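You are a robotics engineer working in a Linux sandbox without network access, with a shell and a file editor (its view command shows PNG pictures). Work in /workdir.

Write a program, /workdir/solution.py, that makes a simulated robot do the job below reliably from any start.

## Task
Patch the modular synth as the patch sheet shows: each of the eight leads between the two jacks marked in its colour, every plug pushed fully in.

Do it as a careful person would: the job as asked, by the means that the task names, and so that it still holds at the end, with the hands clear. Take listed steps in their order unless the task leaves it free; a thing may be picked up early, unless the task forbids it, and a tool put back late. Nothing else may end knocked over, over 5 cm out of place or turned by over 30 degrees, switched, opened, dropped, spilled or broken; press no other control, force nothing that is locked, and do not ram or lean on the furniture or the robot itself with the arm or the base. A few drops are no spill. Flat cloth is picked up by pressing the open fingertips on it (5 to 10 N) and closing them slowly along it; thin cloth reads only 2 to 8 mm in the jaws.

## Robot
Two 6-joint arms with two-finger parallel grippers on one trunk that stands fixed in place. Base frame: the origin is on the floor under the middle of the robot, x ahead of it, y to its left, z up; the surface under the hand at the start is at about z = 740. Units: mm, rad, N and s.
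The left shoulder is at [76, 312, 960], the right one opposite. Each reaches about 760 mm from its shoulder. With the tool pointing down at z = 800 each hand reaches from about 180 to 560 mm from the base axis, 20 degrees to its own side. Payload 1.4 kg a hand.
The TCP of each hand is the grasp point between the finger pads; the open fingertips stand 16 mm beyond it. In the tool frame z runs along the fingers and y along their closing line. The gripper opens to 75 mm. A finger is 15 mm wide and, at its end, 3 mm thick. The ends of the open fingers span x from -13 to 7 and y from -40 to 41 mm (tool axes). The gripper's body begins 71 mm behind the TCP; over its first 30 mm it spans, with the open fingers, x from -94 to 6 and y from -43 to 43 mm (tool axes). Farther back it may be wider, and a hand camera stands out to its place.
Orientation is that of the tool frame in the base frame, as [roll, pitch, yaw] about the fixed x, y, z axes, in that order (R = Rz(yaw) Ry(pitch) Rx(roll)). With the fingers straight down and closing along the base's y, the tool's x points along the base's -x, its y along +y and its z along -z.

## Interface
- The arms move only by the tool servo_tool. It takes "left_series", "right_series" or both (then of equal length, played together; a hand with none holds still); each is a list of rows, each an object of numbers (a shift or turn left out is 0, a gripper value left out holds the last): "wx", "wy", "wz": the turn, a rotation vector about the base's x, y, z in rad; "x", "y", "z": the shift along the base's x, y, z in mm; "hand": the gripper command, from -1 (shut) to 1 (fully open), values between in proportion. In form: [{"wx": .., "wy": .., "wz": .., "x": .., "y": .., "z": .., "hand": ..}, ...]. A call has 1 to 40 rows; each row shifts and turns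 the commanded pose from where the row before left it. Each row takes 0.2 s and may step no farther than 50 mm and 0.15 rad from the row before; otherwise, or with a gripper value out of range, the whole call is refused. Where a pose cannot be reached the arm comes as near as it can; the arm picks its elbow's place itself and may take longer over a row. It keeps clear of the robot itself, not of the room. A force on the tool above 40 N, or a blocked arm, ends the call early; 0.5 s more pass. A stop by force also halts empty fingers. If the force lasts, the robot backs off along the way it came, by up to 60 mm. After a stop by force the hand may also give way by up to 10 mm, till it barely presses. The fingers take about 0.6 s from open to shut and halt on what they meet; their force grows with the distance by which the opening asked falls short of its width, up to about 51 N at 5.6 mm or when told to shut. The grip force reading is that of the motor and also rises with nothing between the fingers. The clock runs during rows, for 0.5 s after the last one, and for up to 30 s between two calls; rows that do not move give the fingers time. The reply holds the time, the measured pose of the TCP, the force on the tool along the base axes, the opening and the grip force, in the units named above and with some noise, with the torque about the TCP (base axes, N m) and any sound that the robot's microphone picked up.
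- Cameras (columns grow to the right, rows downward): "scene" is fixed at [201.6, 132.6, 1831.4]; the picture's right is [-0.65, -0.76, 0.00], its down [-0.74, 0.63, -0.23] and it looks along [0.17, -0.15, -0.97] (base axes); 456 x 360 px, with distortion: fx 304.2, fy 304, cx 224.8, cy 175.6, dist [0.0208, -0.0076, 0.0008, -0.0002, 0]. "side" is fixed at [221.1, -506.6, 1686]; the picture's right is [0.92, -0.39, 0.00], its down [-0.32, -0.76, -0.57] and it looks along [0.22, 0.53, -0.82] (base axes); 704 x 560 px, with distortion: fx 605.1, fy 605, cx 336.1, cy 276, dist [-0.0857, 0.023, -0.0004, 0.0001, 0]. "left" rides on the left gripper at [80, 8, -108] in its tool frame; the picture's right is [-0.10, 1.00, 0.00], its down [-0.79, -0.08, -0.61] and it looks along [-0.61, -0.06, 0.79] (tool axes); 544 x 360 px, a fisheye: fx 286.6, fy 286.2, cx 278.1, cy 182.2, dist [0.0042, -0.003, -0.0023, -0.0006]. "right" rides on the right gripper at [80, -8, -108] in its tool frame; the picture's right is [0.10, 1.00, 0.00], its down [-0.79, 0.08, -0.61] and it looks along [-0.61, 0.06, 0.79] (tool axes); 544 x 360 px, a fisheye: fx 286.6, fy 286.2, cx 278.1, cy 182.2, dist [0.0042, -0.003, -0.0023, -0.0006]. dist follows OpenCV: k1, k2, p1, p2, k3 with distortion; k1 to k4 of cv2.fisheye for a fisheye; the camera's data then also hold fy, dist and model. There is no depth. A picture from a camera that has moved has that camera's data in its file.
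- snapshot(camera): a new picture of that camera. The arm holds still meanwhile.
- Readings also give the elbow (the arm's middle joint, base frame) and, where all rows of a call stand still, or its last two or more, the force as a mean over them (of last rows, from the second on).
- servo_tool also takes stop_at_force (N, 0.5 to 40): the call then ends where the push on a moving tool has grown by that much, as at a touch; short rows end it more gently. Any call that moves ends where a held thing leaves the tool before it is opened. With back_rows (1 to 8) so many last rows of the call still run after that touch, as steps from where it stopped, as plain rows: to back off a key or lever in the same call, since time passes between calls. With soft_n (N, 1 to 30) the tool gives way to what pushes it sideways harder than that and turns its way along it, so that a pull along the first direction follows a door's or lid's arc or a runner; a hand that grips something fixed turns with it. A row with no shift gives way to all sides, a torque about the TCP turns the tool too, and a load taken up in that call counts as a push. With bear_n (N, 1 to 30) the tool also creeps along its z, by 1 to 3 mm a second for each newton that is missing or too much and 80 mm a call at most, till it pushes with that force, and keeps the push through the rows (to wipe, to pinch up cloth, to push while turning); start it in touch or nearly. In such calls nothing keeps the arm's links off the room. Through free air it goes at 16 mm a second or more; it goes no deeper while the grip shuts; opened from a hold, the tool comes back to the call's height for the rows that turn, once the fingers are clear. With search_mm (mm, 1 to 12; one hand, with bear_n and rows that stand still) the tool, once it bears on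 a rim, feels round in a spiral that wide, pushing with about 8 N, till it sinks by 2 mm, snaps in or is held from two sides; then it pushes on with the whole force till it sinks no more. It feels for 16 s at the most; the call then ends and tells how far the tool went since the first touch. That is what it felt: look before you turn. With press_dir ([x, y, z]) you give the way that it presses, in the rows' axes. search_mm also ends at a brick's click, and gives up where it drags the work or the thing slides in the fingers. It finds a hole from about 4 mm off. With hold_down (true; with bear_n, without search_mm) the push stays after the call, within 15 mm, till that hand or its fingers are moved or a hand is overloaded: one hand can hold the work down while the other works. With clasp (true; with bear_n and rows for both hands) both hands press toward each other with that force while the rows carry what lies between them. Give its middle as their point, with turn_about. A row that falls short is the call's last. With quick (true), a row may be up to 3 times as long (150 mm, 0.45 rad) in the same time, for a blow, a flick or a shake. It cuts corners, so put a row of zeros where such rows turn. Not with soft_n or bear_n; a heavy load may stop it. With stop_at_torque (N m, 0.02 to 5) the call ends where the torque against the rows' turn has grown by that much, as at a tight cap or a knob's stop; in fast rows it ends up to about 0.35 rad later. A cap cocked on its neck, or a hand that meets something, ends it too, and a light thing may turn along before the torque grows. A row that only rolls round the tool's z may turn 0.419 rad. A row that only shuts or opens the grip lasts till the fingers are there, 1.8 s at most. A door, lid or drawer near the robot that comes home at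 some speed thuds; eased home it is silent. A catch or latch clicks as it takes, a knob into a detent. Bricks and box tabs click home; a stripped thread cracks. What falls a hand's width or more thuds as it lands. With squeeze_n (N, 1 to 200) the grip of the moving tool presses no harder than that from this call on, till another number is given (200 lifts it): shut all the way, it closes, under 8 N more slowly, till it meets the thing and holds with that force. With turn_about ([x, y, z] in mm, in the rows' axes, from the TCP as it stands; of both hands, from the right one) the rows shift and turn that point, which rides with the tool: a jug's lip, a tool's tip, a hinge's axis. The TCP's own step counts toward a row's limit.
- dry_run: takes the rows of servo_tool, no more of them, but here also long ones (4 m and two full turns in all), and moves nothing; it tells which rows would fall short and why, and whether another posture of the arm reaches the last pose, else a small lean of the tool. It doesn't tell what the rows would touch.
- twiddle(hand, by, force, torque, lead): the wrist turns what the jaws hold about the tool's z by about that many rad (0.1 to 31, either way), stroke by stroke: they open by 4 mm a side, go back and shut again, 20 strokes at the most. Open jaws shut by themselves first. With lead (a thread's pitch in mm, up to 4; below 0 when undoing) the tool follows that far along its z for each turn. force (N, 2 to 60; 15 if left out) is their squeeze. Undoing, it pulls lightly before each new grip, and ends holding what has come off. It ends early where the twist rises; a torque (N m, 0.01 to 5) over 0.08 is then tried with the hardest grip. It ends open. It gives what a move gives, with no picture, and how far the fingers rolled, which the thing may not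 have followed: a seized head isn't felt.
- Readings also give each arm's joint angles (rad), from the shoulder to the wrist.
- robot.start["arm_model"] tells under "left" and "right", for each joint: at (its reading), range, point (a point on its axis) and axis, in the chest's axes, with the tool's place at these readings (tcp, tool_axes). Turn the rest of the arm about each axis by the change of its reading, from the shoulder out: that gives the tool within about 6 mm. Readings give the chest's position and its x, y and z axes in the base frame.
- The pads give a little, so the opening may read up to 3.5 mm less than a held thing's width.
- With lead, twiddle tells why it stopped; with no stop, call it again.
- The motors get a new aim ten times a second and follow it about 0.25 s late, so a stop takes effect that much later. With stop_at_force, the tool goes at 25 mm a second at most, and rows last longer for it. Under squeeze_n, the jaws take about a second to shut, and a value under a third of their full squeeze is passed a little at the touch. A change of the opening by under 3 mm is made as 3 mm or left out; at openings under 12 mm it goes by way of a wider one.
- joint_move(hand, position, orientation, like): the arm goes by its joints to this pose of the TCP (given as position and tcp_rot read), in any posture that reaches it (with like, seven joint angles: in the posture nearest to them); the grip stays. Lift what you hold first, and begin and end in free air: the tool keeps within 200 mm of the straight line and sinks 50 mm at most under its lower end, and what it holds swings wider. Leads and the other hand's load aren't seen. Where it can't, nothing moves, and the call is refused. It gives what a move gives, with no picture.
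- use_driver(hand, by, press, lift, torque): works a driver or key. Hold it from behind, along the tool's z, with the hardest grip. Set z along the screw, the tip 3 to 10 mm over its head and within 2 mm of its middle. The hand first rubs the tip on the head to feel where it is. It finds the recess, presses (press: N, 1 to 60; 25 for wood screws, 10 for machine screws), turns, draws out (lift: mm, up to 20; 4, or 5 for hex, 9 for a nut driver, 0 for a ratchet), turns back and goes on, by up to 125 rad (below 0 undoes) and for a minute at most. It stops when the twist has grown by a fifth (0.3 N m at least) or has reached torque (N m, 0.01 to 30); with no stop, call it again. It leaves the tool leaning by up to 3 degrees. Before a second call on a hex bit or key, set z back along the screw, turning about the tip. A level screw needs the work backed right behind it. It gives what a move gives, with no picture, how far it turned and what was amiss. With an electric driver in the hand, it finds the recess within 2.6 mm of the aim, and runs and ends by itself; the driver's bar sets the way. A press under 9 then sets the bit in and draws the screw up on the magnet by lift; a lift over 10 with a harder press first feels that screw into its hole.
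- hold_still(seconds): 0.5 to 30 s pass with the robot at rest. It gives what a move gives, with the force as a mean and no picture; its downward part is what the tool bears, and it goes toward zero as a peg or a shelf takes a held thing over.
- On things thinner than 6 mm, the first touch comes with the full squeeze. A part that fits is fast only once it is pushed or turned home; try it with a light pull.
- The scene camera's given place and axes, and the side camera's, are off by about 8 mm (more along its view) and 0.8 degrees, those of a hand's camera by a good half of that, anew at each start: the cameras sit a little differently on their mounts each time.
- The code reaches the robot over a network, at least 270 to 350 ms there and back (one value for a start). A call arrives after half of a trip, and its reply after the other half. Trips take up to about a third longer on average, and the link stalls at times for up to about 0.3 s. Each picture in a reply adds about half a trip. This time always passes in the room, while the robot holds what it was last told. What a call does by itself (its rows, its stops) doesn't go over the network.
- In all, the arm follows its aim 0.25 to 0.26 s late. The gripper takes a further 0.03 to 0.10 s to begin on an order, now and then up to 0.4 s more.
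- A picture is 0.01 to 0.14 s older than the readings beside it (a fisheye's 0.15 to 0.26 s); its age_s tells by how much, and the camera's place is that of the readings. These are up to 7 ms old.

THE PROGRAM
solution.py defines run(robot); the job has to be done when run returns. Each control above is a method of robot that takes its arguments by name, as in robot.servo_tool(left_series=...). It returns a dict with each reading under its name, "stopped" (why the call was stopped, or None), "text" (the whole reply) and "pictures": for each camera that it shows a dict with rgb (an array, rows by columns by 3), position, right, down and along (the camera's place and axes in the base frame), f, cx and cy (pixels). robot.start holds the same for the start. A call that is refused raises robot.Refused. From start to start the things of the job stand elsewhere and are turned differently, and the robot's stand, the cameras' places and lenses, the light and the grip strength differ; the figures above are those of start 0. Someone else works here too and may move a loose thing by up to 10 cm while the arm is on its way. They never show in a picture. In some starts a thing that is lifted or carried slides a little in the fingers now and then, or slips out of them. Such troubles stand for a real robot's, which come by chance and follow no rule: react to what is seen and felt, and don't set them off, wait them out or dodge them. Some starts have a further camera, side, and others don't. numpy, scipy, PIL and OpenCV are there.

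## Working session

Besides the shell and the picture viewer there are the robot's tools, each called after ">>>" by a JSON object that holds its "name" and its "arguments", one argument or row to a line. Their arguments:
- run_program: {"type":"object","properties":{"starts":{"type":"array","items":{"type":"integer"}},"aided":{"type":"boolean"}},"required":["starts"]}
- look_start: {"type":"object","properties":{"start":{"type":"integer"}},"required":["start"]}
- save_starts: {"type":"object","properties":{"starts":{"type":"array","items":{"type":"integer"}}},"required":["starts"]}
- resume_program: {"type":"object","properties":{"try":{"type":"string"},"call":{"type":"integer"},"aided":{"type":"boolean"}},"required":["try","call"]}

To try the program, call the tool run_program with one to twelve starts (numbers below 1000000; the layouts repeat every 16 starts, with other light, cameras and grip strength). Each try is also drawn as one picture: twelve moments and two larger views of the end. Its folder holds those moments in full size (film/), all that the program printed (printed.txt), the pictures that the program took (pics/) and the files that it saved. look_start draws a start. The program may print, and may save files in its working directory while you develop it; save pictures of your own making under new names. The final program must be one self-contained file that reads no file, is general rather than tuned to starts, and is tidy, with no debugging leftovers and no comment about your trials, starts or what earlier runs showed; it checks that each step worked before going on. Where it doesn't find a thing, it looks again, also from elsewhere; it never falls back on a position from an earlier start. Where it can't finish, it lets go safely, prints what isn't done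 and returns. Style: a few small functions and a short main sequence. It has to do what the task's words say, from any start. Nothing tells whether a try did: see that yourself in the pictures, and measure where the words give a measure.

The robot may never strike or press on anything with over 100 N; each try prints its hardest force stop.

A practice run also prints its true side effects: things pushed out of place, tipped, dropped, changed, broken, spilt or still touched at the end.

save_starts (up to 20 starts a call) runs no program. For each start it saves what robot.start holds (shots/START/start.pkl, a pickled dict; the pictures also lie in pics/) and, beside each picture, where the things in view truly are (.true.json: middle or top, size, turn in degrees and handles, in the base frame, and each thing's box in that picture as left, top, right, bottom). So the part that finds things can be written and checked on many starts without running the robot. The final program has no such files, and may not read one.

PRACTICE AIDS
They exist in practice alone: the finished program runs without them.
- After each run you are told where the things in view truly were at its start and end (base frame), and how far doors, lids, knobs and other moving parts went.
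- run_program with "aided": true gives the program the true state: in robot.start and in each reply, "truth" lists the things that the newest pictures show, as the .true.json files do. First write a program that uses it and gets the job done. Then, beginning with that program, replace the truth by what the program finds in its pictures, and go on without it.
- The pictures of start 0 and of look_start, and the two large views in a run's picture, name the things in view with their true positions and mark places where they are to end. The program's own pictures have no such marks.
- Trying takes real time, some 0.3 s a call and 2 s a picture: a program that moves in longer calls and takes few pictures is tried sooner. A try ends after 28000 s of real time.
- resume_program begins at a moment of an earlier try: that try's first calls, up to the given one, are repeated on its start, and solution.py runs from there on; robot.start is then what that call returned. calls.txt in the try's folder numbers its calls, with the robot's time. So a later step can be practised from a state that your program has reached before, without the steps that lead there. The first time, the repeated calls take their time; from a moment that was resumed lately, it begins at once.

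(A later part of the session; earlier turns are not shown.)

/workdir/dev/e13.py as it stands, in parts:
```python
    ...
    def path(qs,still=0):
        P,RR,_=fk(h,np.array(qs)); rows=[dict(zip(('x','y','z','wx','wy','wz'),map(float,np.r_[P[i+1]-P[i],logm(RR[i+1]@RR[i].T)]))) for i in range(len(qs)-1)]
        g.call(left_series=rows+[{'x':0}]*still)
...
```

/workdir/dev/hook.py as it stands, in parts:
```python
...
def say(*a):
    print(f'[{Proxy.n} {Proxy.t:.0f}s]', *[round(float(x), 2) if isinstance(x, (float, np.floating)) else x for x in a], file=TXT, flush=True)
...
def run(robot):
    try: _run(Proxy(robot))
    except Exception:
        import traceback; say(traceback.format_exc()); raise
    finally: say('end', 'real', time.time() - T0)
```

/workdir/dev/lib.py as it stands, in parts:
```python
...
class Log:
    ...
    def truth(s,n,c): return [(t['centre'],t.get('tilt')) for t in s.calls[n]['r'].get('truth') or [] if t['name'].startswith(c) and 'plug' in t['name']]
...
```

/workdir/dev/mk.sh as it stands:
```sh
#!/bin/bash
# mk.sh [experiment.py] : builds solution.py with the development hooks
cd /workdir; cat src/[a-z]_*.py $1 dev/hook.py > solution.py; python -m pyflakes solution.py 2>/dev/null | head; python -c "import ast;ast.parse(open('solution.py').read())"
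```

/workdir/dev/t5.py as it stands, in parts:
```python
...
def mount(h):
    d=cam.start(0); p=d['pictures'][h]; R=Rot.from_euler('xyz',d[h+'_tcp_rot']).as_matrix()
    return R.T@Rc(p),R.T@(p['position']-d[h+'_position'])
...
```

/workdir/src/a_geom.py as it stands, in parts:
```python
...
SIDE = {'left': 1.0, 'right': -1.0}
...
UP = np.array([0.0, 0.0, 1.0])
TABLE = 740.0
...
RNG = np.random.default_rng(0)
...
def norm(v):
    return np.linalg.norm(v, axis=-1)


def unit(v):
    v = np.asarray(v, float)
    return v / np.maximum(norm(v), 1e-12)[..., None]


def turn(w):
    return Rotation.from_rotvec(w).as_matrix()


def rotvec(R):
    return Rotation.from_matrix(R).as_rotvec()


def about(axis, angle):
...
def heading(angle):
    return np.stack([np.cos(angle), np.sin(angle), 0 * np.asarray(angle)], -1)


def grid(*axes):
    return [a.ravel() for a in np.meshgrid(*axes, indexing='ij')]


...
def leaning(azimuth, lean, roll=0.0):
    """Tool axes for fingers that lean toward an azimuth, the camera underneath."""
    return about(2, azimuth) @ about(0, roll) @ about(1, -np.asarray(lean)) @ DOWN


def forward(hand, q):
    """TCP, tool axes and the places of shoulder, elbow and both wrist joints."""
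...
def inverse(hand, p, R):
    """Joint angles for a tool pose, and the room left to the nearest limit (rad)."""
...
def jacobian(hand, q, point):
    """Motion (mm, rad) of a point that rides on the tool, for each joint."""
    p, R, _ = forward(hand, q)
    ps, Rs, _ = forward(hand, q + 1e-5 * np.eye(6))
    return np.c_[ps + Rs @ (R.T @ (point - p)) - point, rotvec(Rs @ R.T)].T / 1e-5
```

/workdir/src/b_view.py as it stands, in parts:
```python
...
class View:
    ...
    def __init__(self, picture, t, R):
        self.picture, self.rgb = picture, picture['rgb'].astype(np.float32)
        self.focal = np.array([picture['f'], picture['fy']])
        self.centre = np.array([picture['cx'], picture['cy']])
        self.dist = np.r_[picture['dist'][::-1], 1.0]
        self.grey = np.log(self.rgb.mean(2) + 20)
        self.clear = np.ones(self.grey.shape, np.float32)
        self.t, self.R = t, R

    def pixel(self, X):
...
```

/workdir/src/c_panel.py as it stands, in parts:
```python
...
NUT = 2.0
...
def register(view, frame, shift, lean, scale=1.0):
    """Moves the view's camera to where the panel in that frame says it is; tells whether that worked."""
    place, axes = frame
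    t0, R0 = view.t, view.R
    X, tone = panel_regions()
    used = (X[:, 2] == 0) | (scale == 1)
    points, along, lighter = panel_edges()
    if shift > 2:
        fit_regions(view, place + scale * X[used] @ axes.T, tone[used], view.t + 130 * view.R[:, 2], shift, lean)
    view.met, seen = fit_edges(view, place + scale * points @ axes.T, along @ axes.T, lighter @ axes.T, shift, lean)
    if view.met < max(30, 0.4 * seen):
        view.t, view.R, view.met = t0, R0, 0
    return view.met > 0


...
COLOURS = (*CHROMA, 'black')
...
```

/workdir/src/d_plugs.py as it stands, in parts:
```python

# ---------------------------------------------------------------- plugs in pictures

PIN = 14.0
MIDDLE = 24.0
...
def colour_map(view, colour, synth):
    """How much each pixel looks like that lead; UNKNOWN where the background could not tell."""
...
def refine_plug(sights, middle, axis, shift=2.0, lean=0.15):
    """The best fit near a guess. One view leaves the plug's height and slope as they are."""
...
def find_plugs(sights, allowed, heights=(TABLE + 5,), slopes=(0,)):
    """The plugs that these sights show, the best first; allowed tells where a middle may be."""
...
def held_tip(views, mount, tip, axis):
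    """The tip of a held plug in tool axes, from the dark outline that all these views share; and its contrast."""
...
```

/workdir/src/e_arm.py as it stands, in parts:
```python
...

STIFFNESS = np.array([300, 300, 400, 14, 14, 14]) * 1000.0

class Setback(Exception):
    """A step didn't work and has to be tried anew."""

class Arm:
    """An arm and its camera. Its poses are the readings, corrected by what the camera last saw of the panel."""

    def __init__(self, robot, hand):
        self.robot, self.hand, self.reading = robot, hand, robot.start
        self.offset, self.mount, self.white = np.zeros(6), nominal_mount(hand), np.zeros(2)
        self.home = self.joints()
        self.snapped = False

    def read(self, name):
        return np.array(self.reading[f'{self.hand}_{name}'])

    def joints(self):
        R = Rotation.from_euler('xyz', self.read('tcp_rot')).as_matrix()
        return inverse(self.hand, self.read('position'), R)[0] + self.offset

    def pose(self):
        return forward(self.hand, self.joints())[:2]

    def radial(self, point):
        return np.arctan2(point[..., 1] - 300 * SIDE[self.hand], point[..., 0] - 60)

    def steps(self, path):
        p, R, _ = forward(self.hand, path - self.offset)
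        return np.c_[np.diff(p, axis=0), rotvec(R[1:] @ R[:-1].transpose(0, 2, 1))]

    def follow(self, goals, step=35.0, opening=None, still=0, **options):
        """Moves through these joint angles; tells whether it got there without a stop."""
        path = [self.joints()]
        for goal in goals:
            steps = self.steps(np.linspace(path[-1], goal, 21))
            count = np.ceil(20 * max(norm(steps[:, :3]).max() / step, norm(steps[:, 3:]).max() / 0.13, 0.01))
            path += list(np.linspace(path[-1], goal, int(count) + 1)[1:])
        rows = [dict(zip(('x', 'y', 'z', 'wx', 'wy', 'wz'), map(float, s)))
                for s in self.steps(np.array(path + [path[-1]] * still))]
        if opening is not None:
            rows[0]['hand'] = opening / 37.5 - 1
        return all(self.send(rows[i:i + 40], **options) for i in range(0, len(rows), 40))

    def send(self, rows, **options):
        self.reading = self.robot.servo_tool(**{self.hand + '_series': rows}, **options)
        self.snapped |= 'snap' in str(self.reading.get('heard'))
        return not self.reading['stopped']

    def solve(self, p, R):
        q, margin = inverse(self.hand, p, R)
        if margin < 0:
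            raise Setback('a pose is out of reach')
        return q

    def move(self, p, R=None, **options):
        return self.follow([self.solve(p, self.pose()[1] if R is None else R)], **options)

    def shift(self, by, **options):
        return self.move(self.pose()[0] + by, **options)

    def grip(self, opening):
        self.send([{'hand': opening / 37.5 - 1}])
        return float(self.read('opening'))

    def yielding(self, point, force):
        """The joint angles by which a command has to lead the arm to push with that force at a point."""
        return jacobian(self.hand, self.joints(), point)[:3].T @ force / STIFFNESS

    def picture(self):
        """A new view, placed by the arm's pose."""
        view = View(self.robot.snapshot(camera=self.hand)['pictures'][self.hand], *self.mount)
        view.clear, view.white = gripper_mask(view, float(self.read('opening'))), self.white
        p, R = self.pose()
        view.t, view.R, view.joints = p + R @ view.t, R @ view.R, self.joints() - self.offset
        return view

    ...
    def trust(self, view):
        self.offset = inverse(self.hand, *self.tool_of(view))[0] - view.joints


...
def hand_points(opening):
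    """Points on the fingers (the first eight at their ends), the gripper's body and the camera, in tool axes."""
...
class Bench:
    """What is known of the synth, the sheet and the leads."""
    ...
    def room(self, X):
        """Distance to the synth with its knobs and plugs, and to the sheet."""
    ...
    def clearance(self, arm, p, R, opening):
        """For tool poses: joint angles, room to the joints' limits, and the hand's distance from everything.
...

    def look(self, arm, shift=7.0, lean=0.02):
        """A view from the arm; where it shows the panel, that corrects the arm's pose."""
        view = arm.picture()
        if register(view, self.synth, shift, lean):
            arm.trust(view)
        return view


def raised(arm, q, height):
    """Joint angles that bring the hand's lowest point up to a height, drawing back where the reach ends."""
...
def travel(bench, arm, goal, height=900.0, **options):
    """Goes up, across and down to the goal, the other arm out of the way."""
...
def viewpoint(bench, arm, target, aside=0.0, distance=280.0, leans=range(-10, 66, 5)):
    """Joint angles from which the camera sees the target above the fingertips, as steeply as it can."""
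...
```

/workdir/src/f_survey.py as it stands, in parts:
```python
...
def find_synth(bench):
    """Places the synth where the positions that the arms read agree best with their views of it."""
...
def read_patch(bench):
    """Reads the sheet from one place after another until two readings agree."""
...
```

```bash
cd /workdir; python - <<'E'
def sub(f,a,b):
    s=open(f).read(); assert a in s,(f,a); open(f,'w').write(s.replace(a,b,1))
f='src/e_arm.py'
sub(f,"[300, 300, 400, 14, 14, 14]","[280, 280, 350, 11.5, 11.5, 11.5]")
sub(f,"        self.snapped = False\n","        self.command, self.force, self.snapped = None, np.zeros(3), False\n        self.tip = self.axis = None\n")
sub(f,'''        rows = [dict(zip(('x', 'y', 'z', 'wx', 'wy', 'wz'), map(float, s)))
                for s in self.steps(np.array(path + [path[-1]] * still))]
''','''        self.command = None
        rows = as_rows(self.steps(np.array(path + [path[-1]] * still) - self.offset))
''')
sub(f,"steps = self.steps(np.linspace(path[-1], goal, 21))","steps = self.steps(np.linspace(path[-1], goal, 21) - self.offset)")
sub(f,"p, R, _ = forward(self.hand, path - self.offset)","p, R, _ = forward(self.hand, path)")
sub(f,'''class Arm:''','''def as_rows(steps):
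    return [dict(zip(('x', 'y', 'z', 'wx', 'wy', 'wz'), map(float, step))) for step in steps]


class Arm:''')
sub(f,'''    def yielding(self, point, force):
        """The joint angles by which a command has to lead the arm to push with that force at a point."""
        return jacobian(self.hand, self.joints(), point)[:3].T @ force / STIFFNESS
''','''    def holds_plug(self):
        return 7 < self.read('opening') < 10

    def tip_place(self):
        p, R = self.pose()
        return p + R @ self.tip

    def nudge(self, shift=(0, 0, 0), spin=(0, 0, 0), push=(0, 0, 0), rows=1):
        """Shifts and turns the command about the held tip, and leads the soft joints so that it pushes more."""
        J = jacobian(self.hand, self.joints(), self.tip_place())
        if self.command is None:
            self.command, self.force = self.joints() - self.offset, np.zeros(3)
        goal = self.command + np.linalg.solve(J, np.r_[shift, spin]) + J[:3].T @ push / STIFFNESS
        steps = self.steps(np.linspace(self.command, goal, rows + 1))
        self.command, self.force = goal, self.force + push
        return self.send(as_rows(steps) + [{'x': 0}])
''')
sub(f,'''    def look(self, arm, shift=7.0, lean=0.02):
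        """A view from the arm; where it shows the panel, that corrects the arm's pose."""
        view = arm.picture()
        if register(view, self.synth, shift, lean):
            arm.trust(view)
        return view
''','''    def look(self, arm, shift=7.0, lean=0.02):
        """A view from the arm; where it shows enough of the panel, that corrects the arm's pose."""
        view = arm.picture()
        if shift and register(view, self.synth, shift, lean):
            arm.trust(view)
        return view
''')
sub('src/c_panel.py',"view.met < max(30, 0.4 * seen)","view.met < max(70, 0.35 * seen)")
sub('src/b_view.py',"self.t, self.R = t, R\n","self.t, self.R, self.met = t, R, 0\n")
E
cat > src/g_take.py <<'E'

# ---------------------------------------------------------------- finding and taking a plug

GRIP_POINT = np.array([-2, 0, 11.7])
TIP_REACH = 26.5
NARROW, WIDE = 16.0, 44.0
Grasp = namedtuple('Grasp', 'cost p R way slant opening')


def free_space(bench):
    return lambda X: (X[:, 0] > 240) & (X[:, 0] < 800) & (np.abs(X[:, 1]) < 650) & (bench.room(X) > 2)


def sight(bench, arm, colour, shift=7.0):
    view = bench.look(arm, shift)
    return view, colour_map(view, colour, bench.synth)


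def survey_leads(bench):
    """Notes roughly where each lead lies."""
    best = {}
    for arm in bench.arms.values():
        s = SIDE[arm.hand]
        for target in ((380, 110 * s), (380, 330 * s), (520, bench.synth[0][1] + 290 * s),
                       (660, bench.synth[0][1] + 290 * s)):
            travel(bench, arm, viewpoint(bench, arm, np.r_[target, TABLE], distance=320), opening=0)
            view = bench.look(arm)
            for colour in COLOURS:
                plugs = find_plugs([(view, colour_map(view, colour, bench.synth))], free_space(bench))
                if sum(plug.score - 0.45 for plug in plugs) > best.get(colour, 0):
                    best[colour] = sum(plug.score - 0.45 for plug in plugs)
                    bench.seen[colour] = np.mean([plug.middle for plug in plugs], axis=0)


def plugs_near(bench, colour, target):
    """The loose plugs of a lead near a place, from two views."""
    arm = bench.arms['left' if target[1] > 0 else 'right']
    travel(bench, arm, viewpoint(bench, arm, target, distance=260), opening=0)
    sights = [sight(bench, arm, colour)]
    p, R = arm.pose()
    goals, margin = inverse(arm.hand, p + np.outer([80, -80, 55, -55], R[:, 1]), R)
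    arm.follow([goals[np.argmax(np.minimum(margin, 0.1))]], still=1)
    sights.append(sight(bench, arm, colour, 7 * (sights[0][0].met > 0)))
    return find_plugs(sights, free_space(bench), TABLE + np.arange(1, 75, 4), (0, 22, 45, 68, 88))


def plan_grasp(bench, arm, plug, loose=False):
    """The best way to take a plug, or None. A loose grasp serves for moving the lead, not for plugging."""
    slant, twist, roll = grid(np.radians([53, 70, 90, 110, 130] if loose else [47, 50, 53, 56, 60]),
                              np.radians([0, -25, 25, -45, 45] if loose else [0]),
                              np.radians(np.arange(-180, 180, 9 if loose else 4)))
    axis = about(2, twist) @ plug.axis
    level = unit(np.cross(axis, UP) + [1e-6, 0, 0])
    way = np.cos(roll)[:, None] * np.cross(axis, level) + np.sin(roll)[:, None] * level
    x = np.sin(slant)[:, None] * axis - np.cos(slant)[:, None] * way
    z = np.cos(slant)[:, None] * axis + np.sin(slant)[:, None] * way
    R = np.stack([x, np.cross(z, x), z], -1)
    middle = plug.middle + UP * max(0, TABLE + 4.5 - plug.middle[2])
    p = middle + (0 if loose else MIDDLE - TIP_REACH) * axis - R @ GRIP_POINT
    _, margin, gap = bench.clearance(arm, p, R, 2 * NARROW if loose else NARROW)
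    _, margin_before, gap_before = bench.clearance(arm, p - 40 * way + 10 * UP, R, WIDE)
    dig = TABLE - (p[:, None] + hand_points(NARROW)[:8] @ R.transpose(0, 2, 1))[..., 2].min(1)
    margin, gap = np.minimum(margin, margin_before), np.minimum(gap, gap_before)
    cost = (5 * np.abs(slant - 0.82) + 6 * np.abs(twist) + np.maximum(dig, 0) + np.maximum(14 - gap, 0) / 4
            + 4 * np.maximum(0.25 - margin, 0) + 0.7 * (1 + way[:, 2]))
    cost[(margin < 0.05) | (gap < 4) | (dig > 3)] = np.inf
    i = cost.argmin()
    if np.isfinite(cost[i]):
        return Grasp(cost[i], p[i] + plug.middle - middle, R[i], way[i], slant[i], NARROW + 22 * abs(twist[i]))


def close_in(bench, arm, colour, plug, grasp):
    """Measures the plug from two places near its grasp."""
    aside = np.outer([45, -45, 30, -30], grasp.R[:, 1]) - 70 * grasp.way + 10 * UP
    goals, margin, gap = bench.clearance(arm, grasp.p + aside, grasp.R, WIDE)
    travel(bench, arm, goals[np.argmax(np.minimum(margin, 0.05) + np.minimum(gap, 8) / 100)], opening=2 * 37.5, still=1)
    sights = [sight(bench, arm, colour)]
    arm.move(grasp.p - 40 * grasp.way + 10 * UP, grasp.R, opening=WIDE, still=1)
    sights.append(sight(bench, arm, colour, 0))
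    slope = np.degrees(np.arcsin(-plug.axis[2]))
    plugs = find_plugs(sights[::-1], lambda X: norm(X - plug.middle) < 35, plug.middle[2] + np.arange(-14, 15, 3.5),
                       (slope - 12, slope, min(slope + 12, 89)))
    say('close', [(q.middle - plug.middle, round(np.degrees(np.arccos(min(1, q.axis @ plug.axis)))), round(np.degrees(np.arcsin(-q.axis[2])), 1).item(), round(q.score, 2).item()) for q in plugs], [s[0].met for s in sights], truth(colour))
    if not plugs:
        raise Setback('the plug is no longer there')
    return min(plugs, key=lambda found: norm(found.middle - plug.middle) - 20 * found.score), sights


def take(bench, arm, colour, plug, loose=False):
    """Grips a plug and notes how it sits in the fingers."""
    plug, sights = close_in(bench, arm, colour, plug, plan_grasp(bench, arm, plug, loose))
    grasp = plan_grasp(bench, arm, plug, loose)
    if not grasp:
        raise Setback('the plug cannot be reached')
    arm.move(grasp.p - 16 * grasp.way, grasp.R, step=15, opening=30, still=1)
    moved = refine_plug([sights[0], sight(bench, arm, colour, 0)], plug.middle, plug.axis, 1.0, 0.05)
    say('near', moved.middle - plug.middle, np.degrees(np.arccos(min(1, moved.axis @ plug.axis))), moved.score, 'slant', np.degrees(grasp.slant), 'cost', grasp.cost)
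    if moved.score < 0.45:
        raise Setback('the plug has moved')
    goal = grasp.p + moved.middle - plug.middle
    arm.move(goal - 11 * grasp.way, grasp.R, opening=grasp.opening, still=2)
    for _ in range(3):
        arm.move(goal + 0.5 * grasp.way, grasp.R, step=5, still=1)
        miss = arm.pose()[0] - goal
        say('down', miss @ np.c_[plug.axis, grasp.R[:, 1], grasp.way], arm.read('force'))
        if norm(miss) < 1.6:
            break
    bench.look(arm, 0)
    p, R = arm.pose()
    arm.grip(0)
    arm.axis = unit((moved.axis @ R) * [1, 0, 1])
    arm.tip = ((moved.middle + MIDDLE * moved.axis - p) @ R) * [1, 0, 1]
    say('opening', arm.read('opening'), 'tip', arm.tip, 'slant', np.degrees(np.arctan2(arm.axis[0], arm.axis[2])))
    if not arm.holds_plug():
        raise Setback('the plug was missed')
    arm.shift(25 * UP - 15 * grasp.way, step=12)
E
cat > src/h_plug_in.py <<'E'

# ---------------------------------------------------------------- carrying a lead

HANGING = 1130.0


def carry(arm, goals, step=25.0):
    if not arm.follow(goals, step=step) or not arm.holds_plug():
        raise Setback('the plug did not stay in the fingers')


def hanging_over(arm, point, height):
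    """Joint angles from which the loose end of a held lead hangs above a point, or as near as can be."""
    lean, back = grid(np.radians([45, 35, 25, 55, 15]), np.arange(0, 200, 10))
    azimuth = arm.radial(point)
    p = np.r_[point[:2], height] - np.outer(50 + back, heading(azimuth))
    q, margin = inverse(arm.hand, p, leaning(azimuth, lean))
    return q[np.argmin(back + 30 * np.abs(lean - lean[0]) + 1e4 * (margin < 0.05))]


def lift_out(bench, arm):
    """Lifts a whole lead clear of the others."""
    start = arm.tip_place()
    carry(arm, [raised(arm, arm.joints(), 900), hanging_over(arm, start, HANGING)])
    arm.robot.hold_still(seconds=1.0)


def before_synth(bench, y, distance):
    """The point on the table at that y which lies so far before the synth's front wall."""
    place, axes = bench.synth
    return np.array([place[0] - (65 + distance + (y - place[1]) * axes[1, 0]) / axes[0, 0], y, TABLE])


def lay_out(bench, arm, receiver):
    """Lays the held lead down before the synth, with one plug handy for the receiving arm."""
    lift_out(bench, arm)
    s = SIDE[receiver.hand]
    start, end = before_synth(bench, 130 * s, 50), before_synth(bench, -130 * s, 100)
    carry(arm, [hanging_over(arm, start, HANGING), hanging_over(arm, start, 975),
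                hanging_over(arm, (start + end) / 2, 880)])
    put_down(bench, arm, end)


def put_down(bench, arm, point):
    lean = np.radians(np.arange(0, 46, 5))
    q, margin = inverse(arm.hand, point + 42 * UP, leaning(arm.radial(point), lean))
    carry(arm, [raised(arm, q[np.argmax(margin > 0.08)], 830), q[np.argmax(margin > 0.08)]], 15)
    let_go(arm)


def let_go(arm):
    arm.grip(WIDE)
    arm.follow([raised(arm, arm.joints(), 860)], step=20)


# ---------------------------------------------------------------- plugging in

LEAN = np.radians(48)


def plan_insertion(bench, arm, jack, tip, slant):
    """The cost and the tool axes of the best way to hold a plug over a jack, or None."""
    hole = bench.jack(jack)
    square = np.arctan2(bench.synth[1][1, 0], bench.synth[1][0, 0])
    azimuth, tilt = grid(square + np.radians(np.arange(-65, 66, 5)), np.radians([6, 4, 2, 0, -2, -4]))
    R = leaning(azimuth, slant - tilt)
    _, margin_above, _ = bench.clearance(arm, hole + 30 * UP - R @ tip, R, 9)
    _, margin, gap = bench.clearance(arm, hole - PIN * UP - R @ tip, R, 9)
    margin = np.minimum(margin, margin_above)
    cost = (np.abs(azimuth - square) + 1.5 * np.abs(azimuth - arm.radial(hole)) + 4 * np.abs(tilt)
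            + 12 * np.maximum(slant - tilt - LEAN, 0) + np.maximum(2.5 - gap, 0) / 2 + 6 * np.maximum(0.25 - margin, 0))
    cost[(margin < 0.04) | (gap < -4)] = np.inf
    return (cost.min(), R[cost.argmin()]) if np.isfinite(cost.min()) else None


def hover(bench, arm, hole, R):
    """Brings the held tip to just above a jack, and measures on the way how the plug sits in the fingers."""
    views = []
    for height, aside in ((42, 6), (28, -6), (16, 0)):
        carry(arm, [arm.solve(hole + height * UP + aside * R[:, 1] - R @ arm.tip, R)] * 2, 15)
        views.append(bench.look(arm))
    tip, contrast = held_tip(views, arm.mount, arm.tip, arm.axis)
    say('held', (tip - arm.tip) @ arm.axis, tip[1], contrast, [v.met for v in views])
    if contrast < 0.15 or not views[-1].met:
        raise Setback('the plug or the panel is not to be seen')
    arm.tip = tip
    for height in (5, 2.5, 2, 2):
        arm.move(hole + height * UP - R @ arm.tip, R, step=6, still=1)
        bench.look(arm, 2)
        miss = arm.tip_place() - hole
        say('hover', miss)
        if height < 5 and norm(miss[:2]) < 1.2 and miss[2] < 3.5:
            break


def feel_for_hole(bench, arm, hole):
    """Slides the tip over the jack's nut till it drops in; each touch tells more of where the tip truly is."""
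    ray = unit(arm.tip - arm.mount[0])
    tips = arm.tip + np.outer(RNG.normal(0, 2.0, 4000), ray) + RNG.normal(0, 0.35, (4000, 3))
    belief = np.ones(len(tips))
    first = arm.tip
    arm.nudge(shift=(hole - arm.tip_place()) * [0.7, 0.7, 1] + 0.5 * UP, rows=2)
    arm.nudge(push=-2.0 * UP, rows=2)
    for _ in range(24):
        view = bench.look(arm, 2)
        p, R = arm.pose()
        miss = p + tips @ R.T - hole
        off = norm(miss[:, :2])
        gap = miss[:, 2] - np.interp(off, [1.1, 2, 4, 5.7], [-1.3, 0, 0, -NUT])
        gap = np.where(off < 1.1, np.maximum(gap, 0), gap)
        belief = belief ** 0.8 * (np.exp(-(gap / 0.5) ** 2) + 0.03)
        likely = tips[np.argsort(-belief)[:300]]
        arm.tip = likely[np.argmax((norm(likely[:, None] - likely) < 1).sum(1))]
        miss = arm.tip_place() - hole
        inside = belief[(off < 1.6) & (p[2] + tips @ R[2] < hole[2] - 1.2)].sum() / belief.sum()
        say('feel', view.met, 'first', p + R @ first - hole, 'now', miss, 'ray', (arm.tip - first) @ ray, 'in', inside, arm.read('force'))
        if inside > 0.7:
            return
        if miss[2] < -1.2 and norm(miss[:2]) > 3.5:
            arm.nudge(shift=4 * UP, push=-arm.force, rows=2)
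            bench.look(arm, 2)
            arm.nudge(shift=(hole - arm.tip_place()) * [1, 1, 0])
            arm.nudge(shift=(hole - arm.tip_place()) * [0.5, 0.5, 1], rows=2)
            arm.nudge(push=-2.0 * UP, rows=2)
        else:
            arm.nudge(shift=-miss * [1, 1, 0] * min(1, 1.6 / norm(miss[:2])) - UP * np.clip(miss[2] - 0.7, 0, 2))
    raise Setback('the hole was not found')


def push_home(bench, arm, hole):
    """Pushes straight down, a little harder each time, until the plug snaps in."""
    R = arm.pose()[1]
    R = turn(np.cross(R @ arm.axis, -UP)) @ R
    height, arm.snapped = arm.tip_place()[2], False
    for _ in range(22):
        view = bench.look(arm, 2)
        felt = arm.read('force')
        sunk = (arm.tip_place()[2] - height) * (view.met > 0)
        spin = 0.5 * rotvec(R @ arm.pose()[1].T) * (view.met > 0)
        say('push', view.met, arm.tip_place() - hole, np.degrees(2 * spin), 'cmd', arm.force, 'felt', felt, truth(arm.colour))
        if arm.snapped:
            return
        height += sunk
        if not arm.nudge(sunk * UP, spin, 0.35 * felt * [1, 1, 0] - np.clip(26 - felt[2], 0, 3) * UP, 2):
            break
    raise Setback('the plug did not snap in')


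def ease_off(arm):
    """Takes the push away, so that the fingers can open without a jerk."""
    for _ in range(6):
        felt = arm.read('force')
        if felt[2] < 3.5 or arm.force[2] > -1:
            break
        arm.nudge(push=-arm.force * min(0.6, felt[2] / -arm.force[2]), rows=2)
        say('ease', arm.force, arm.read('force'))


def withdraw(arm):
    arm.grip(NARROW)
    arm.shift(-45 * arm.pose()[1][:, 2], step=12)


def insert(bench, arm, jack):
    hole = bench.jack(jack)
    plan = plan_insertion(bench, arm, jack, arm.tip, np.arctan2(arm.axis[0], arm.axis[2]))
    if not plan:
        raise Setback('the jack cannot be reached')
    R = plan[1]
    say('insert', jack, arm.hand, 'az', np.degrees(np.arctan2(R[1, 2], R[0, 2])), 'lean', np.degrees(np.arccos(-R[2, 2])), 'cost', plan[0])
    before = hole + 65 * UP - 50 * unit(R[:, 2] * [1, 1, 0]) - R @ arm.tip
    carry(arm, [raised(arm, arm.joints(), 850), arm.solve(before, R)], 20)
    hover(bench, arm, hole, R)
    feel_for_hole(bench, arm, hole)
    try:
        push_home(bench, arm, hole)
    finally:
        ease_off(arm)
    withdraw(arm)
E
cat > src/y_main.py <<'E'

# ---------------------------------------------------------------- the job

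def open_jacks(bench, colour):
    return [jack for jack in bench.patch[colour] if jack not in bench.plugged]


def jack_costs(bench, arm, colour):
    """The cost of each open jack of a lead that this arm reaches; the back row comes first."""
    slant = np.radians(53)
    tip = GRIP_POINT + TIP_REACH * np.array([np.sin(slant), 0, np.cos(slant)])
    plans = {jack: plan_insertion(bench, arm, jack, tip, slant) for jack in open_jacks(bench, colour)}
    return {jack: plan[0] - 2 * jack[0] for jack, plan in plans.items() if plan}


def find_lead(bench, colour):
    for _ in range(2):
        if colour in bench.seen:
            plugs = plugs_near(bench, colour, bench.seen[colour])
            say('found', colour, [(q.middle.round(), round(np.degrees(np.arctan2(q.axis[1], q.axis[0]))), round(np.degrees(np.arcsin(-q.axis[2]))), round(q.score, 2).item()) for q in plugs], truth(colour))
            if plugs:
                return plugs[:len(open_jacks(bench, colour))]
        survey_leads(bench)
    raise Setback('the lead was not found')


def best_grasp(bench, plugs, arms, loose):
    """The best choice of arm and plug, given a cost for each arm; None if there is none."""
    choices = [(grasp.cost + cost - 8 * plug.score + RNG.random(), arm, plug) for arm, cost in arms.items()
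               for plug in plugs for grasp in [plan_grasp(bench, arm, plug, loose)] if grasp]
    return min(choices, key=lambda choice: choice[0])[1:] if choices else None


def plug_one_end(bench, colour):
    plugs = find_lead(bench, colour)
    jacks = {arm: costs for arm in bench.arms.values() for costs in [jack_costs(bench, arm, colour)] if costs}
    arms = {arm: min(costs.values()) for arm, costs in jacks.items()}
    both_loose = len(open_jacks(bench, colour)) == 2
    choice = best_grasp(bench, plugs, arms, False)
    if not choice:
        choice = best_grasp(bench, plugs, dict.fromkeys(bench.arms.values(), 0), True)
        if not choice:
            raise Setback('no plug can be reached')
        say('relocate', colour, choice[0].hand)
        take(bench, choice[0], colour, choice[1], loose=True)
        receiver = min(arms, key=arms.get)
        if both_loose:
            lay_out(bench, choice[0], receiver)
            bench.seen[colour] = before_synth(bench, 80 * SIDE[receiver.hand], 60)
        else:
            bench.seen[colour] = before_synth(bench, bench.jack(open_jacks(bench, colour)[0])[1], 80)
            put_down(bench, choice[0], bench.seen[colour])
        return
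    arm, plug = choice
    arm.colour = colour
    jack = min(jacks[arm], key=jacks[arm].get)
    say('take', colour, arm.hand, jack)
    take(bench, arm, colour, plug)
    if both_loose:
        lift_out(bench, arm)
        bench.seen[colour] = landing = before_synth(bench, 0.6 * bench.jack(jack)[1], 75)
        carry(arm, [hanging_over(arm, landing, HANGING), hanging_over(arm, landing, 900)])
    insert(bench, arm, jack)
    bench.plugged[jack] = colour
    say('DONE', colour, jack)


def recover(bench, colour):
    """Puts down whatever a hand still holds."""
    for arm in bench.arms.values():
        if arm.holds_plug():
            ease_off(arm)
            arm.shift(30 * UP, step=10)
            bench.seen[colour] = before_synth(bench, arm.pose()[0][1], 80)
            put_down(bench, arm, bench.seen[colour])
        elif arm.pose()[0][2] < 850:
            let_go(arm)


def patch_lead(bench, colour):
    for _ in range(4):
        if open_jacks(bench, colour):
            try:
                plug_one_end(bench, colour)
            except Setback as setback:
                say('SETBACK', colour, setback)
                recover(bench, colour)


def run(robot):
    bench = Bench(robot)
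    find_synth(bench)
    read_patch(bench)
    survey_leads(bench)
    for colour in sorted(COLOURS, key=lambda colour: bench.patch[colour][1][1])[:LIMIT]:
        patch_lead(bench, colour)
    for arm in bench.arms.values():
        travel(bench, arm, arm.home)
    print(len(bench.plugged), 'plugs in')
E
cat > dev/x0.py <<'E'
LIMIT = 2
E
dev/mk.sh dev/x0.py
```

```text
(no output)
```

>>> {"name": "run_program", "arguments": {
  "starts": [0,2,3,6],
  "aided": true
}}

```text
start 0: the program crashed; ended at 74 s after 38 calls; force stops 0; side effects: none; picture: runs/018_start0/film.png
truly, at the start (base frame, mm): red synth lead middle [517.0, 327.0, 742.0]; red patch plug middle [497.0, 227.0, 745.0], turned -174.0 degrees; red patch plug middle [537.0, 226.0, 745.0], turned -9.0 degrees; orange synth lead middle [568.0, -351.0, 743.0]; orange patch plug middle [593.0, -254.0, 745.0], turned 154.0 degrees; orange patch plug middle [628.0, -268.0, 745.0], turned 154.0 degrees; yellow synth lead middle [360.0, -310.0, 743.0]; yellow patch plug middle [340.0, -208.0, 745.0], turned -125.0 degrees; yellow patch plug middle [378.0, -211.0, 745.0], turned -178.0 degrees; green synth lead middle [374.0, 250.0, 744.0]; green patch plug middle [379.0, 148.0, 745.0], turned -155.0 degrees; green patch plug middle [417.0, 160.0, 745.0], turned 19.0 degrees; blue synth lead middle [582.0, 378.0, 742.0]; blue patch plug middle [587.0, 276.0, 745.0], turned 2.0 degrees; blue patch plug middle [626.0, 286.0, 745.0], turned -5.0 degrees; purple synth lead middle [349.0, -211.0, 742.0]
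truly, at the end (base frame, mm): red synth lead middle [517.0, 327.0, 742.0]; red patch plug middle [497.0, 227.0, 745.0], turned -174.0 degrees; red patch plug middle [537.0, 226.0, 745.0], turned -9.0 degrees; orange synth lead middle [568.0, -351.0, 743.0]; orange patch plug middle [593.0, -254.0, 745.0], turned 154.0 degrees; orange patch plug middle [628.0, -268.0, 745.0], turned 154.0 degrees; yellow synth lead middle [360.0, -310.0, 743.0]; yellow patch plug middle [340.0, -208.0, 745.0], turned -125.0 degrees; yellow patch plug middle [378.0, -211.0, 745.0], turned -178.0 degrees; green synth lead middle [374.0, 250.0, 744.0]; green patch plug middle [379.0, 148.0, 745.0], turned -155.0 degrees; green patch plug middle [417.0, 160.0, 745.0], turned 19.0 degrees; blue synth lead middle [582.0, 378.0, 742.0]; blue patch plug middle [587.0, 276.0, 745.0], turned 2.0 degrees; blue patch plug middle [626.0, 286.0, 745.0], turned -5.0 degrees; purple synth lead middle [349.0, -211.0, 742.0]
Traceback (most recent call last):
  File "solution.py", line 1208, in run
    try: _run(Proxy(robot))
         ~~~~^^^^^^^^^^^^^^
  File "solution.py", line 1163, in run
    patch_lead(bench, colour)
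    ~~~~~~~~~~^^^^^^^^^^^^^^^
  File "solution.py", line 1151, in patch_lead
    plug_one_end(bench, colour)
    ~~~~~~~~~~~~^^^^^^^^^^^^^^^
  File "solution.py", line 1102, in plug_one_end
    plugs = find_lead(bench, colour)
  File "solution.py", line 1086, in find_lead
    plugs = plugs_near(bench, colour, bench.seen[colour])
  File "solution.py", line 815, in plugs_near
    sights.append(sight(bench, arm, colour, 7 * (sights[0][0].met > 0)))
                  ~~~~~^^^^^^^^^^^^^^^^^^^^^^^^^^^^^^^^^^^^^^^^^^^^^^^^
  File "solution.py", line 787, in sight
    view = bench.look(arm, shift)
  File "solution.py", line 1201, in look
    o = arm.offset.copy(); v = _look(self, arm, *a, **k)
                               ~~~~~^^^^^^^^^^^^^^^^^^^^
  File "solution.py", line 661, in look
    if shift and register(view, self.synth, shift, lean):
                 ~~~~~~~~^^^^^^^^^^^^^^^^^^^^^^^^^^^^^^^
  File "solution.py", line 321, in register
    view.met, seen = fit_edges(view, place + scale * points @ axes.T, along @ axes.T, lighter @ axes.T, shift, lean)
                     ~~~~~~~~~^^^^^^^^^^^^^^^^^^^^^^^^^^^^^^^^^^^^^^^^^^^^^^^^^^^^^^^^^^^^^^^^^^^^^^^^^^^^^^^^^^^^^^
  File "solution.py", line 196, in fit_edges
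    prior = np.diag([lean ** -2] * 3 + [shift ** -2] * 3)
                                        ~~~~~~^^~~~
ValueError: Integers to negative integer powers are not allowed.

start 2: the program crashed; ended at 69 s after 38 calls; force stops 0; side effects: none; picture: runs/018_start2/film.png
truly, at the start (base frame, mm): red synth lead middle [486.0, 377.0, 742.0]; red patch plug middle [500.0, 275.0, 745.0], turned -154.0 degrees; red patch plug middle [538.0, 289.0, 745.0], turned 10.0 degrees; orange synth lead middle [588.0, -379.0, 743.0]; orange patch plug middle [585.0, -278.0, 745.0], turned 174.0 degrees; orange patch plug middle [623.0, -281.0, 745.0], turned 172.0 degrees; yellow synth lead middle [346.0, -294.0, 742.0]; yellow patch plug middle [339.0, -192.0, 745.0], turned -179.0 degrees; yellow patch plug middle [379.0, -197.0, 745.0], turned -143.0 degrees; green synth lead middle [335.0, 237.0, 742.0]; green patch plug middle [332.0, 135.0, 745.0], turned -13.0 degrees; green patch plug middle [371.0, 142.0, 745.0], turned -158.0 degrees; blue synth lead middle [663.0, 370.0, 742.0]; blue patch plug middle [605.0, 286.0, 745.0], turned -36.0 degrees; blue patch plug middle [641.0, 270.0, 745.0], turned -43.0 degrees; purple synth lead middle [408.0, -317.0, 742.0]
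truly, at the end (base frame, mm): red synth lead middle [486.0, 377.0, 742.0]; red patch plug middle [500.0, 275.0, 745.0], turned -154.0 degrees; red patch plug middle [538.0, 289.0, 745.0], turned 10.0 degrees; orange synth lead middle [588.0, -379.0, 743.0]; orange patch plug middle [585.0, -278.0, 745.0], turned 174.0 degrees; orange patch plug middle [623.0, -281.0, 745.0], turned 172.0 degrees; yellow synth lead middle [346.0, -294.0, 742.0]; yellow patch plug middle [339.0, -192.0, 745.0], turned -179.0 degrees; yellow patch plug middle [379.0, -197.0, 745.0], turned -143.0 degrees; green synth lead middle [335.0, 237.0, 742.0]; green patch plug middle [332.0, 135.0, 745.0], turned -13.0 degrees; green patch plug middle [371.0, 142.0, 745.0], turned -158.0 degrees; blue synth lead middle [663.0, 370.0, 742.0]; blue patch plug middle [605.0, 286.0, 745.0], turned -36.0 degrees; blue patch plug middle [641.0, 270.0, 745.0], turned -43.0 degrees; purple synth lead middle [408.0, -317.0, 742.0]
Traceback (most recent call last):
  File "solution.py", line 1208, in run
    try: _run(Proxy(robot))
         ~~~~^^^^^^^^^^^^^^
  File "solution.py", line 1163, in run
    patch_lead(bench, colour)
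    ~~~~~~~~~~^^^^^^^^^^^^^^^
  File "solution.py", line 1151, in patch_lead
    plug_one_end(bench, colour)
    ~~~~~~~~~~~~^^^^^^^^^^^^^^^
  File "solution.py", line 1102, in plug_one_end
    plugs = find_lead(bench, colour)
  File "solution.py", line 1086, in find_lead
    plugs = plugs_near(bench, colour, bench.seen[colour])
  File "solution.py", line 815, in plugs_near
    sights.append(sight(bench, arm, colour, 7 * (sights[0][0].met > 0)))
                  ~~~~~^^^^^^^^^^^^^^^^^^^^^^^^^^^^^^^^^^^^^^^^^^^^^^^^
  File "solution.py", line 787, in sight
    view = bench.look(arm, shift)
  File "solution.py", line 1201, in look
    o = arm.offset.copy(); v = _look(self, arm, *a, **k)
                               ~~~~~^^^^^^^^^^^^^^^^^^^^
  File "solution.py", line 661, in look
    if shift and register(view, self.synth, shift, lean):
                 ~~~~~~~~^^^^^^^^^^^^^^^^^^^^^^^^^^^^^^^
  File "solution.py", line 321, in register
    view.met, seen = fit_edges(view, place + scale * points @ axes.T, along @ axes.T, lighter @ axes.T, shift, lean)
                     ~~~~~~~~~^^^^^^^^^^^^^^^^^^^^^^^^^^^^^^^^^^^^^^^^^^^^^^^^^^^^^^^^^^^^^^^^^^^^^^^^^^^^^^^^^^^^^^
  File "solution.py", line 196, in fit_edges
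    prior = np.diag([lean ** -2] * 3 + [shift ** -2] * 3)
                                        ~~~~~~^^~~~
ValueError: Integers to negative integer powers are not allowed.

start 3: the program crashed; ended at 68 s after 38 calls; force stops 0; side effects: none; picture: runs/018_start3/film.png
truly, at the start (base frame, mm): red synth lead middle [546.0, 420.0, 743.0]; red patch plug middle [515.0, 321.0, 745.0], turned 173.0 degrees; red patch plug middle [556.0, 320.0, 745.0], turned -49.0 degrees; orange synth lead middle [602.0, -328.0, 742.0]; orange patch plug middle [587.0, -228.0, 745.0], turned 177.0 degrees; orange patch plug middle [626.0, -228.0, 745.0], turned 177.0 degrees; yellow synth lead middle [391.0, -196.0, 742.0]; yellow patch plug middle [388.0, -93.0, 745.0], turned 179.0 degrees; yellow patch plug middle [427.0, -100.0, 745.0], turned -145.0 degrees; green synth lead middle [371.0, 277.0, 742.0]; green patch plug middle [334.0, 182.0, 745.0], turned -21.0 degrees; green patch plug middle [373.0, 174.0, 745.0], turned 178.0 degrees; blue synth lead middle [595.0, 388.0, 744.0]; blue patch plug middle [585.0, 287.0, 745.0], turned -175.0 degrees; blue patch plug middle [625.0, 289.0, 745.0], turned -174.0 degrees; purple synth lead middle [324.0, -172.0, 742.0]
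truly, at the end (base frame, mm): red synth lead middle [546.0, 420.0, 743.0]; red patch plug middle [515.0, 321.0, 745.0], turned 173.0 degrees; red patch plug middle [556.0, 320.0, 745.0], turned -49.0 degrees; orange synth lead middle [602.0, -328.0, 742.0]; orange patch plug middle [587.0, -228.0, 745.0], turned 177.0 degrees; orange patch plug middle [626.0, -228.0, 745.0], turned 177.0 degrees; yellow synth lead middle [391.0, -196.0, 742.0]; yellow patch plug middle [388.0, -93.0, 745.0], turned 179.0 degrees; yellow patch plug middle [427.0, -100.0, 745.0], turned -145.0 degrees; green synth lead middle [371.0, 277.0, 742.0]; green patch plug middle [334.0, 182.0, 745.0], turned -21.0 degrees; green patch plug middle [373.0, 174.0, 745.0], turned 178.0 degrees; blue synth lead middle [595.0, 388.0, 744.0]; blue patch plug middle [585.0, 287.0, 745.0], turned -175.0 degrees; blue patch plug middle [625.0, 289.0, 745.0], turned -174.0 degrees; purple synth lead middle [324.0, -172.0, 742.0]
Traceback (most recent call last):
  File "solution.py", line 1208, in run
    try: _run(Proxy(robot))
         ~~~~^^^^^^^^^^^^^^
  File "solution.py", line 1163, in run
    patch_lead(bench, colour)
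    ~~~~~~~~~~^^^^^^^^^^^^^^^
  File "solution.py", line 1151, in patch_lead
    plug_one_end(bench, colour)
    ~~~~~~~~~~~~^^^^^^^^^^^^^^^
  File "solution.py", line 1102, in plug_one_end
    plugs = find_lead(bench, colour)
  File "solution.py", line 1086, in find_lead
    plugs = plugs_near(bench, colour, bench.seen[colour])
  File "solution.py", line 815, in plugs_near
    sights.append(sight(bench, arm, colour, 7 * (sights[0][0].met > 0)))
                  ~~~~~^^^^^^^^^^^^^^^^^^^^^^^^^^^^^^^^^^^^^^^^^^^^^^^^
  File "solution.py", line 787, in sight
    view = bench.look(arm, shift)
  File "solution.py", line 1201, in look
    o = arm.offset.copy(); v = _look(self, arm, *a, **k)
                               ~~~~~^^^^^^^^^^^^^^^^^^^^
  File "solution.py", line 661, in look
    if shift and register(view, self.synth, shift, lean):
                 ~~~~~~~~^^^^^^^^^^^^^^^^^^^^^^^^^^^^^^^
  File "solution.py", line 321, in register
    view.met, seen = fit_edges(view, place + scale * points @ axes.T, along @ axes.T, lighter @ axes.T, shift, lean)
                     ~~~~~~~~~^^^^^^^^^^^^^^^^^^^^^^^^^^^^^^^^^^^^^^^^^^^^^^^^^^^^^^^^^^^^^^^^^^^^^^^^^^^^^^^^^^^^^^
  File "solution.py", line 196, in fit_edges
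    prior = np.diag([lean ** -2] * 3 + [shift ** -2] * 3)
                                        ~~~~~~^^~~~
ValueError: Integers to negative integer powers are not allowed.

start 6: the program crashed; ended at 69 s after 38 calls; force stops 0; side effects: none; picture: runs/018_start6/film.png
truly, at the start (base frame, mm): red synth lead middle [586.0, 291.0, 742.0]; red patch plug middle [561.0, 192.0, 745.0], turned -176.0 degrees; red patch plug middle [601.0, 190.0, 745.0], turned -12.0 degrees; orange synth lead middle [595.0, -390.0, 742.0]; orange patch plug middle [640.0, -299.0, 745.0], turned -75.0 degrees; orange patch plug middle [671.0, -322.0, 745.0], turned 146.0 degrees; yellow synth lead middle [435.0, -263.0, 742.0]; yellow patch plug middle [398.0, -168.0, 745.0], turned -160.0 degrees; yellow patch plug middle [438.0, -161.0, 745.0], turned -131.0 degrees; green synth lead middle [523.0, 274.0, 742.0]; green patch plug middle [482.0, 181.0, 745.0], turned -35.0 degrees; green patch plug middle [521.0, 172.0, 745.0], turned -180.0 degrees; blue synth lead middle [664.0, 214.0, 742.0]; blue patch plug middle [646.0, 113.0, 745.0], turned -12.0 degrees; blue patch plug middle [686.0, 114.0, 745.0], turned -19.0 degrees; purple synth lead middle [452.0, -379.0, 743.0]
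truly, at the end (base frame, mm): red synth lead middle [586.0, 291.0, 742.0]; red patch plug middle [561.0, 192.0, 745.0], turned -176.0 degrees; red patch plug middle [601.0, 190.0, 745.0], turned -12.0 degrees; orange synth lead middle [595.0, -390.0, 742.0]; orange patch plug middle [640.0, -299.0, 745.0], turned -75.0 degrees; orange patch plug middle [671.0, -322.0, 745.0], turned 146.0 degrees; yellow synth lead middle [435.0, -263.0, 742.0]; yellow patch plug middle [398.0, -168.0, 745.0], turned -160.0 degrees; yellow patch plug middle [438.0, -161.0, 745.0], turned -131.0 degrees; green synth lead middle [523.0, 274.0, 742.0]; green patch plug middle [482.0, 181.0, 745.0], turned -35.0 degrees; green patch plug middle [521.0, 172.0, 745.0], turned -180.0 degrees; blue synth lead middle [664.0, 214.0, 742.0]; blue patch plug middle [646.0, 113.0, 745.0], turned -12.0 degrees; blue patch plug middle [686.0, 114.0, 745.0], turned -19.0 degrees; purple synth lead middle [452.0, -379.0, 743.0]
Traceback (most recent call last):
  File "solution.py", line 1208, in run
    try: _run(Proxy(robot))
         ~~~~^^^^^^^^^^^^^^
  File "solution.py", line 1163, in run
    patch_lead(bench, colour)
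    ~~~~~~~~~~^^^^^^^^^^^^^^^
  File "solution.py", line 1151, in patch_lead
    plug_one_end(bench, colour)
    ~~~~~~~~~~~~^^^^^^^^^^^^^^^
  File "solution.py", line 1102, in plug_one_end
    plugs = find_lead(bench, colour)
  File "solution.py", line 1086, in find_lead
    plugs = plugs_near(bench, colour, bench.seen[colour])
  File "solution.py", line 815, in plugs_near
    sights.append(sight(bench, arm, colour, 7 * (sights[0][0].met > 0)))
                  ~~~~~^^^^^^^^^^^^^^^^^^^^^^^^^^^^^^^^^^^^^^^^^^^^^^^^
  File "solution.py", line 787, in sight
    view = bench.look(arm, shift)
  File "solution.py", line 1201, in look
    o = arm.offset.copy(); v = _look(self, arm, *a, **k)
                               ~~~~~^^^^^^^^^^^^^^^^^^^^
  File "solution.py", line 661, in look
    if shift and register(view, self.synth, shift, lean):
                 ~~~~~~~~^^^^^^^^^^^^^^^^^^^^^^^^^^^^^^^
  File "solution.py", line 321, in register
    view.met, seen = fit_edges(view, place + scale * points @ axes.T, along @ axes.T, lighter @ axes.T, shift, lean)
                     ~~~~~~~~~^^^^^^^^^^^^^^^^^^^^^^^^^^^^^^^^^^^^^^^^^^^^^^^^^^^^^^^^^^^^^^^^^^^^^^^^^^^^^^^^^^^^^^
  File "solution.py", line 196, in fit_edges
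    prior = np.diag([lean ** -2] * 3 + [shift ** -2] * 3)
                                        ~~~~~~^^~~~
ValueError: Integers to negative integer powers are not allowed.
```

```bash
cd /workdir; sed -i 's/np.diag(\[lean \*\* -2\] \* 3 + \[shift \*\* -2\] \* 3)/np.diag([1 \/ lean ** 2] * 3 + [1 \/ shift ** 2] * 3)/' src/b_view.py; sed -i 's/say(traceback.format_exc()); raise/say(traceback.format_exc()[-900:]); print("EXC")/' dev/hook.py; dev/mk.sh dev/x0.py
```

```text
(no output)
```

>>> {"name": "run_program", "arguments": {
  "starts": [0],
  "aided": true
}}

```text
start 0: the program ran to its end; ended at 409 s after 308 calls; force stops 1, the hardest at 59 N; side effects: modular is still touched; patch red a is still touched; patch red is still touched; picture: runs/019_start0/film.png
truly, at the start (base frame, mm): red synth lead middle [517.0, 327.0, 742.0]; red patch plug middle [497.0, 227.0, 745.0], turned -174.0 degrees; red patch plug middle [537.0, 226.0, 745.0], turned -9.0 degrees; orange synth lead middle [568.0, -351.0, 743.0]; orange patch plug middle [593.0, -254.0, 745.0], turned 154.0 degrees; orange patch plug middle [628.0, -268.0, 745.0], turned 154.0 degrees; yellow synth lead middle [360.0, -310.0, 743.0]; yellow patch plug middle [340.0, -208.0, 745.0], turned -125.0 degrees; yellow patch plug middle [378.0, -211.0, 745.0], turned -178.0 degrees; green synth lead middle [374.0, 250.0, 744.0]; green patch plug middle [379.0, 148.0, 745.0], turned -155.0 degrees; green patch plug middle [417.0, 160.0, 745.0], turned 19.0 degrees; blue synth lead middle [582.0, 378.0, 742.0]; blue patch plug middle [587.0, 276.0, 745.0], turned 2.0 degrees; blue patch plug middle [626.0, 286.0, 745.0], turned -5.0 degrees; purple synth lead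 middle [349.0, -211.0, 742.0]
truly, at the end (base frame, mm): red synth lead middle [483.0, 55.0, 804.0]; red patch plug middle [447.0, 96.0, 803.0], turned 140.0 degrees; red patch plug middle [401.0, 27.0, 760.0], turned -172.0 degrees; orange synth lead middle [568.0, -351.0, 743.0]; orange patch plug middle [593.0, -254.0, 745.0], turned 154.0 degrees; orange patch plug middle [628.0, -268.0, 745.0], turned 154.0 degrees; yellow synth lead middle [360.0, -310.0, 743.0]; yellow patch plug middle [340.0, -208.0, 745.0], turned -125.0 degrees; yellow patch plug middle [378.0, -211.0, 745.0], turned -178.0 degrees; green synth lead middle [368.0, 250.0, 744.0]; green patch plug middle [348.0, 147.0, 745.0], turned -1.0 degrees; green patch plug middle [364.0, 159.0, 745.0], turned -15.0 degrees; blue synth lead middle [582.0, 378.0, 742.0]; blue patch plug middle [587.0, 276.0, 745.0], turned -17.0 degrees; blue patch plug middle [626.0, 286.0, 745.0], turned -5.0 degrees; purple synth lead middle [349.0, -211.0, 742.0]
EXC
```

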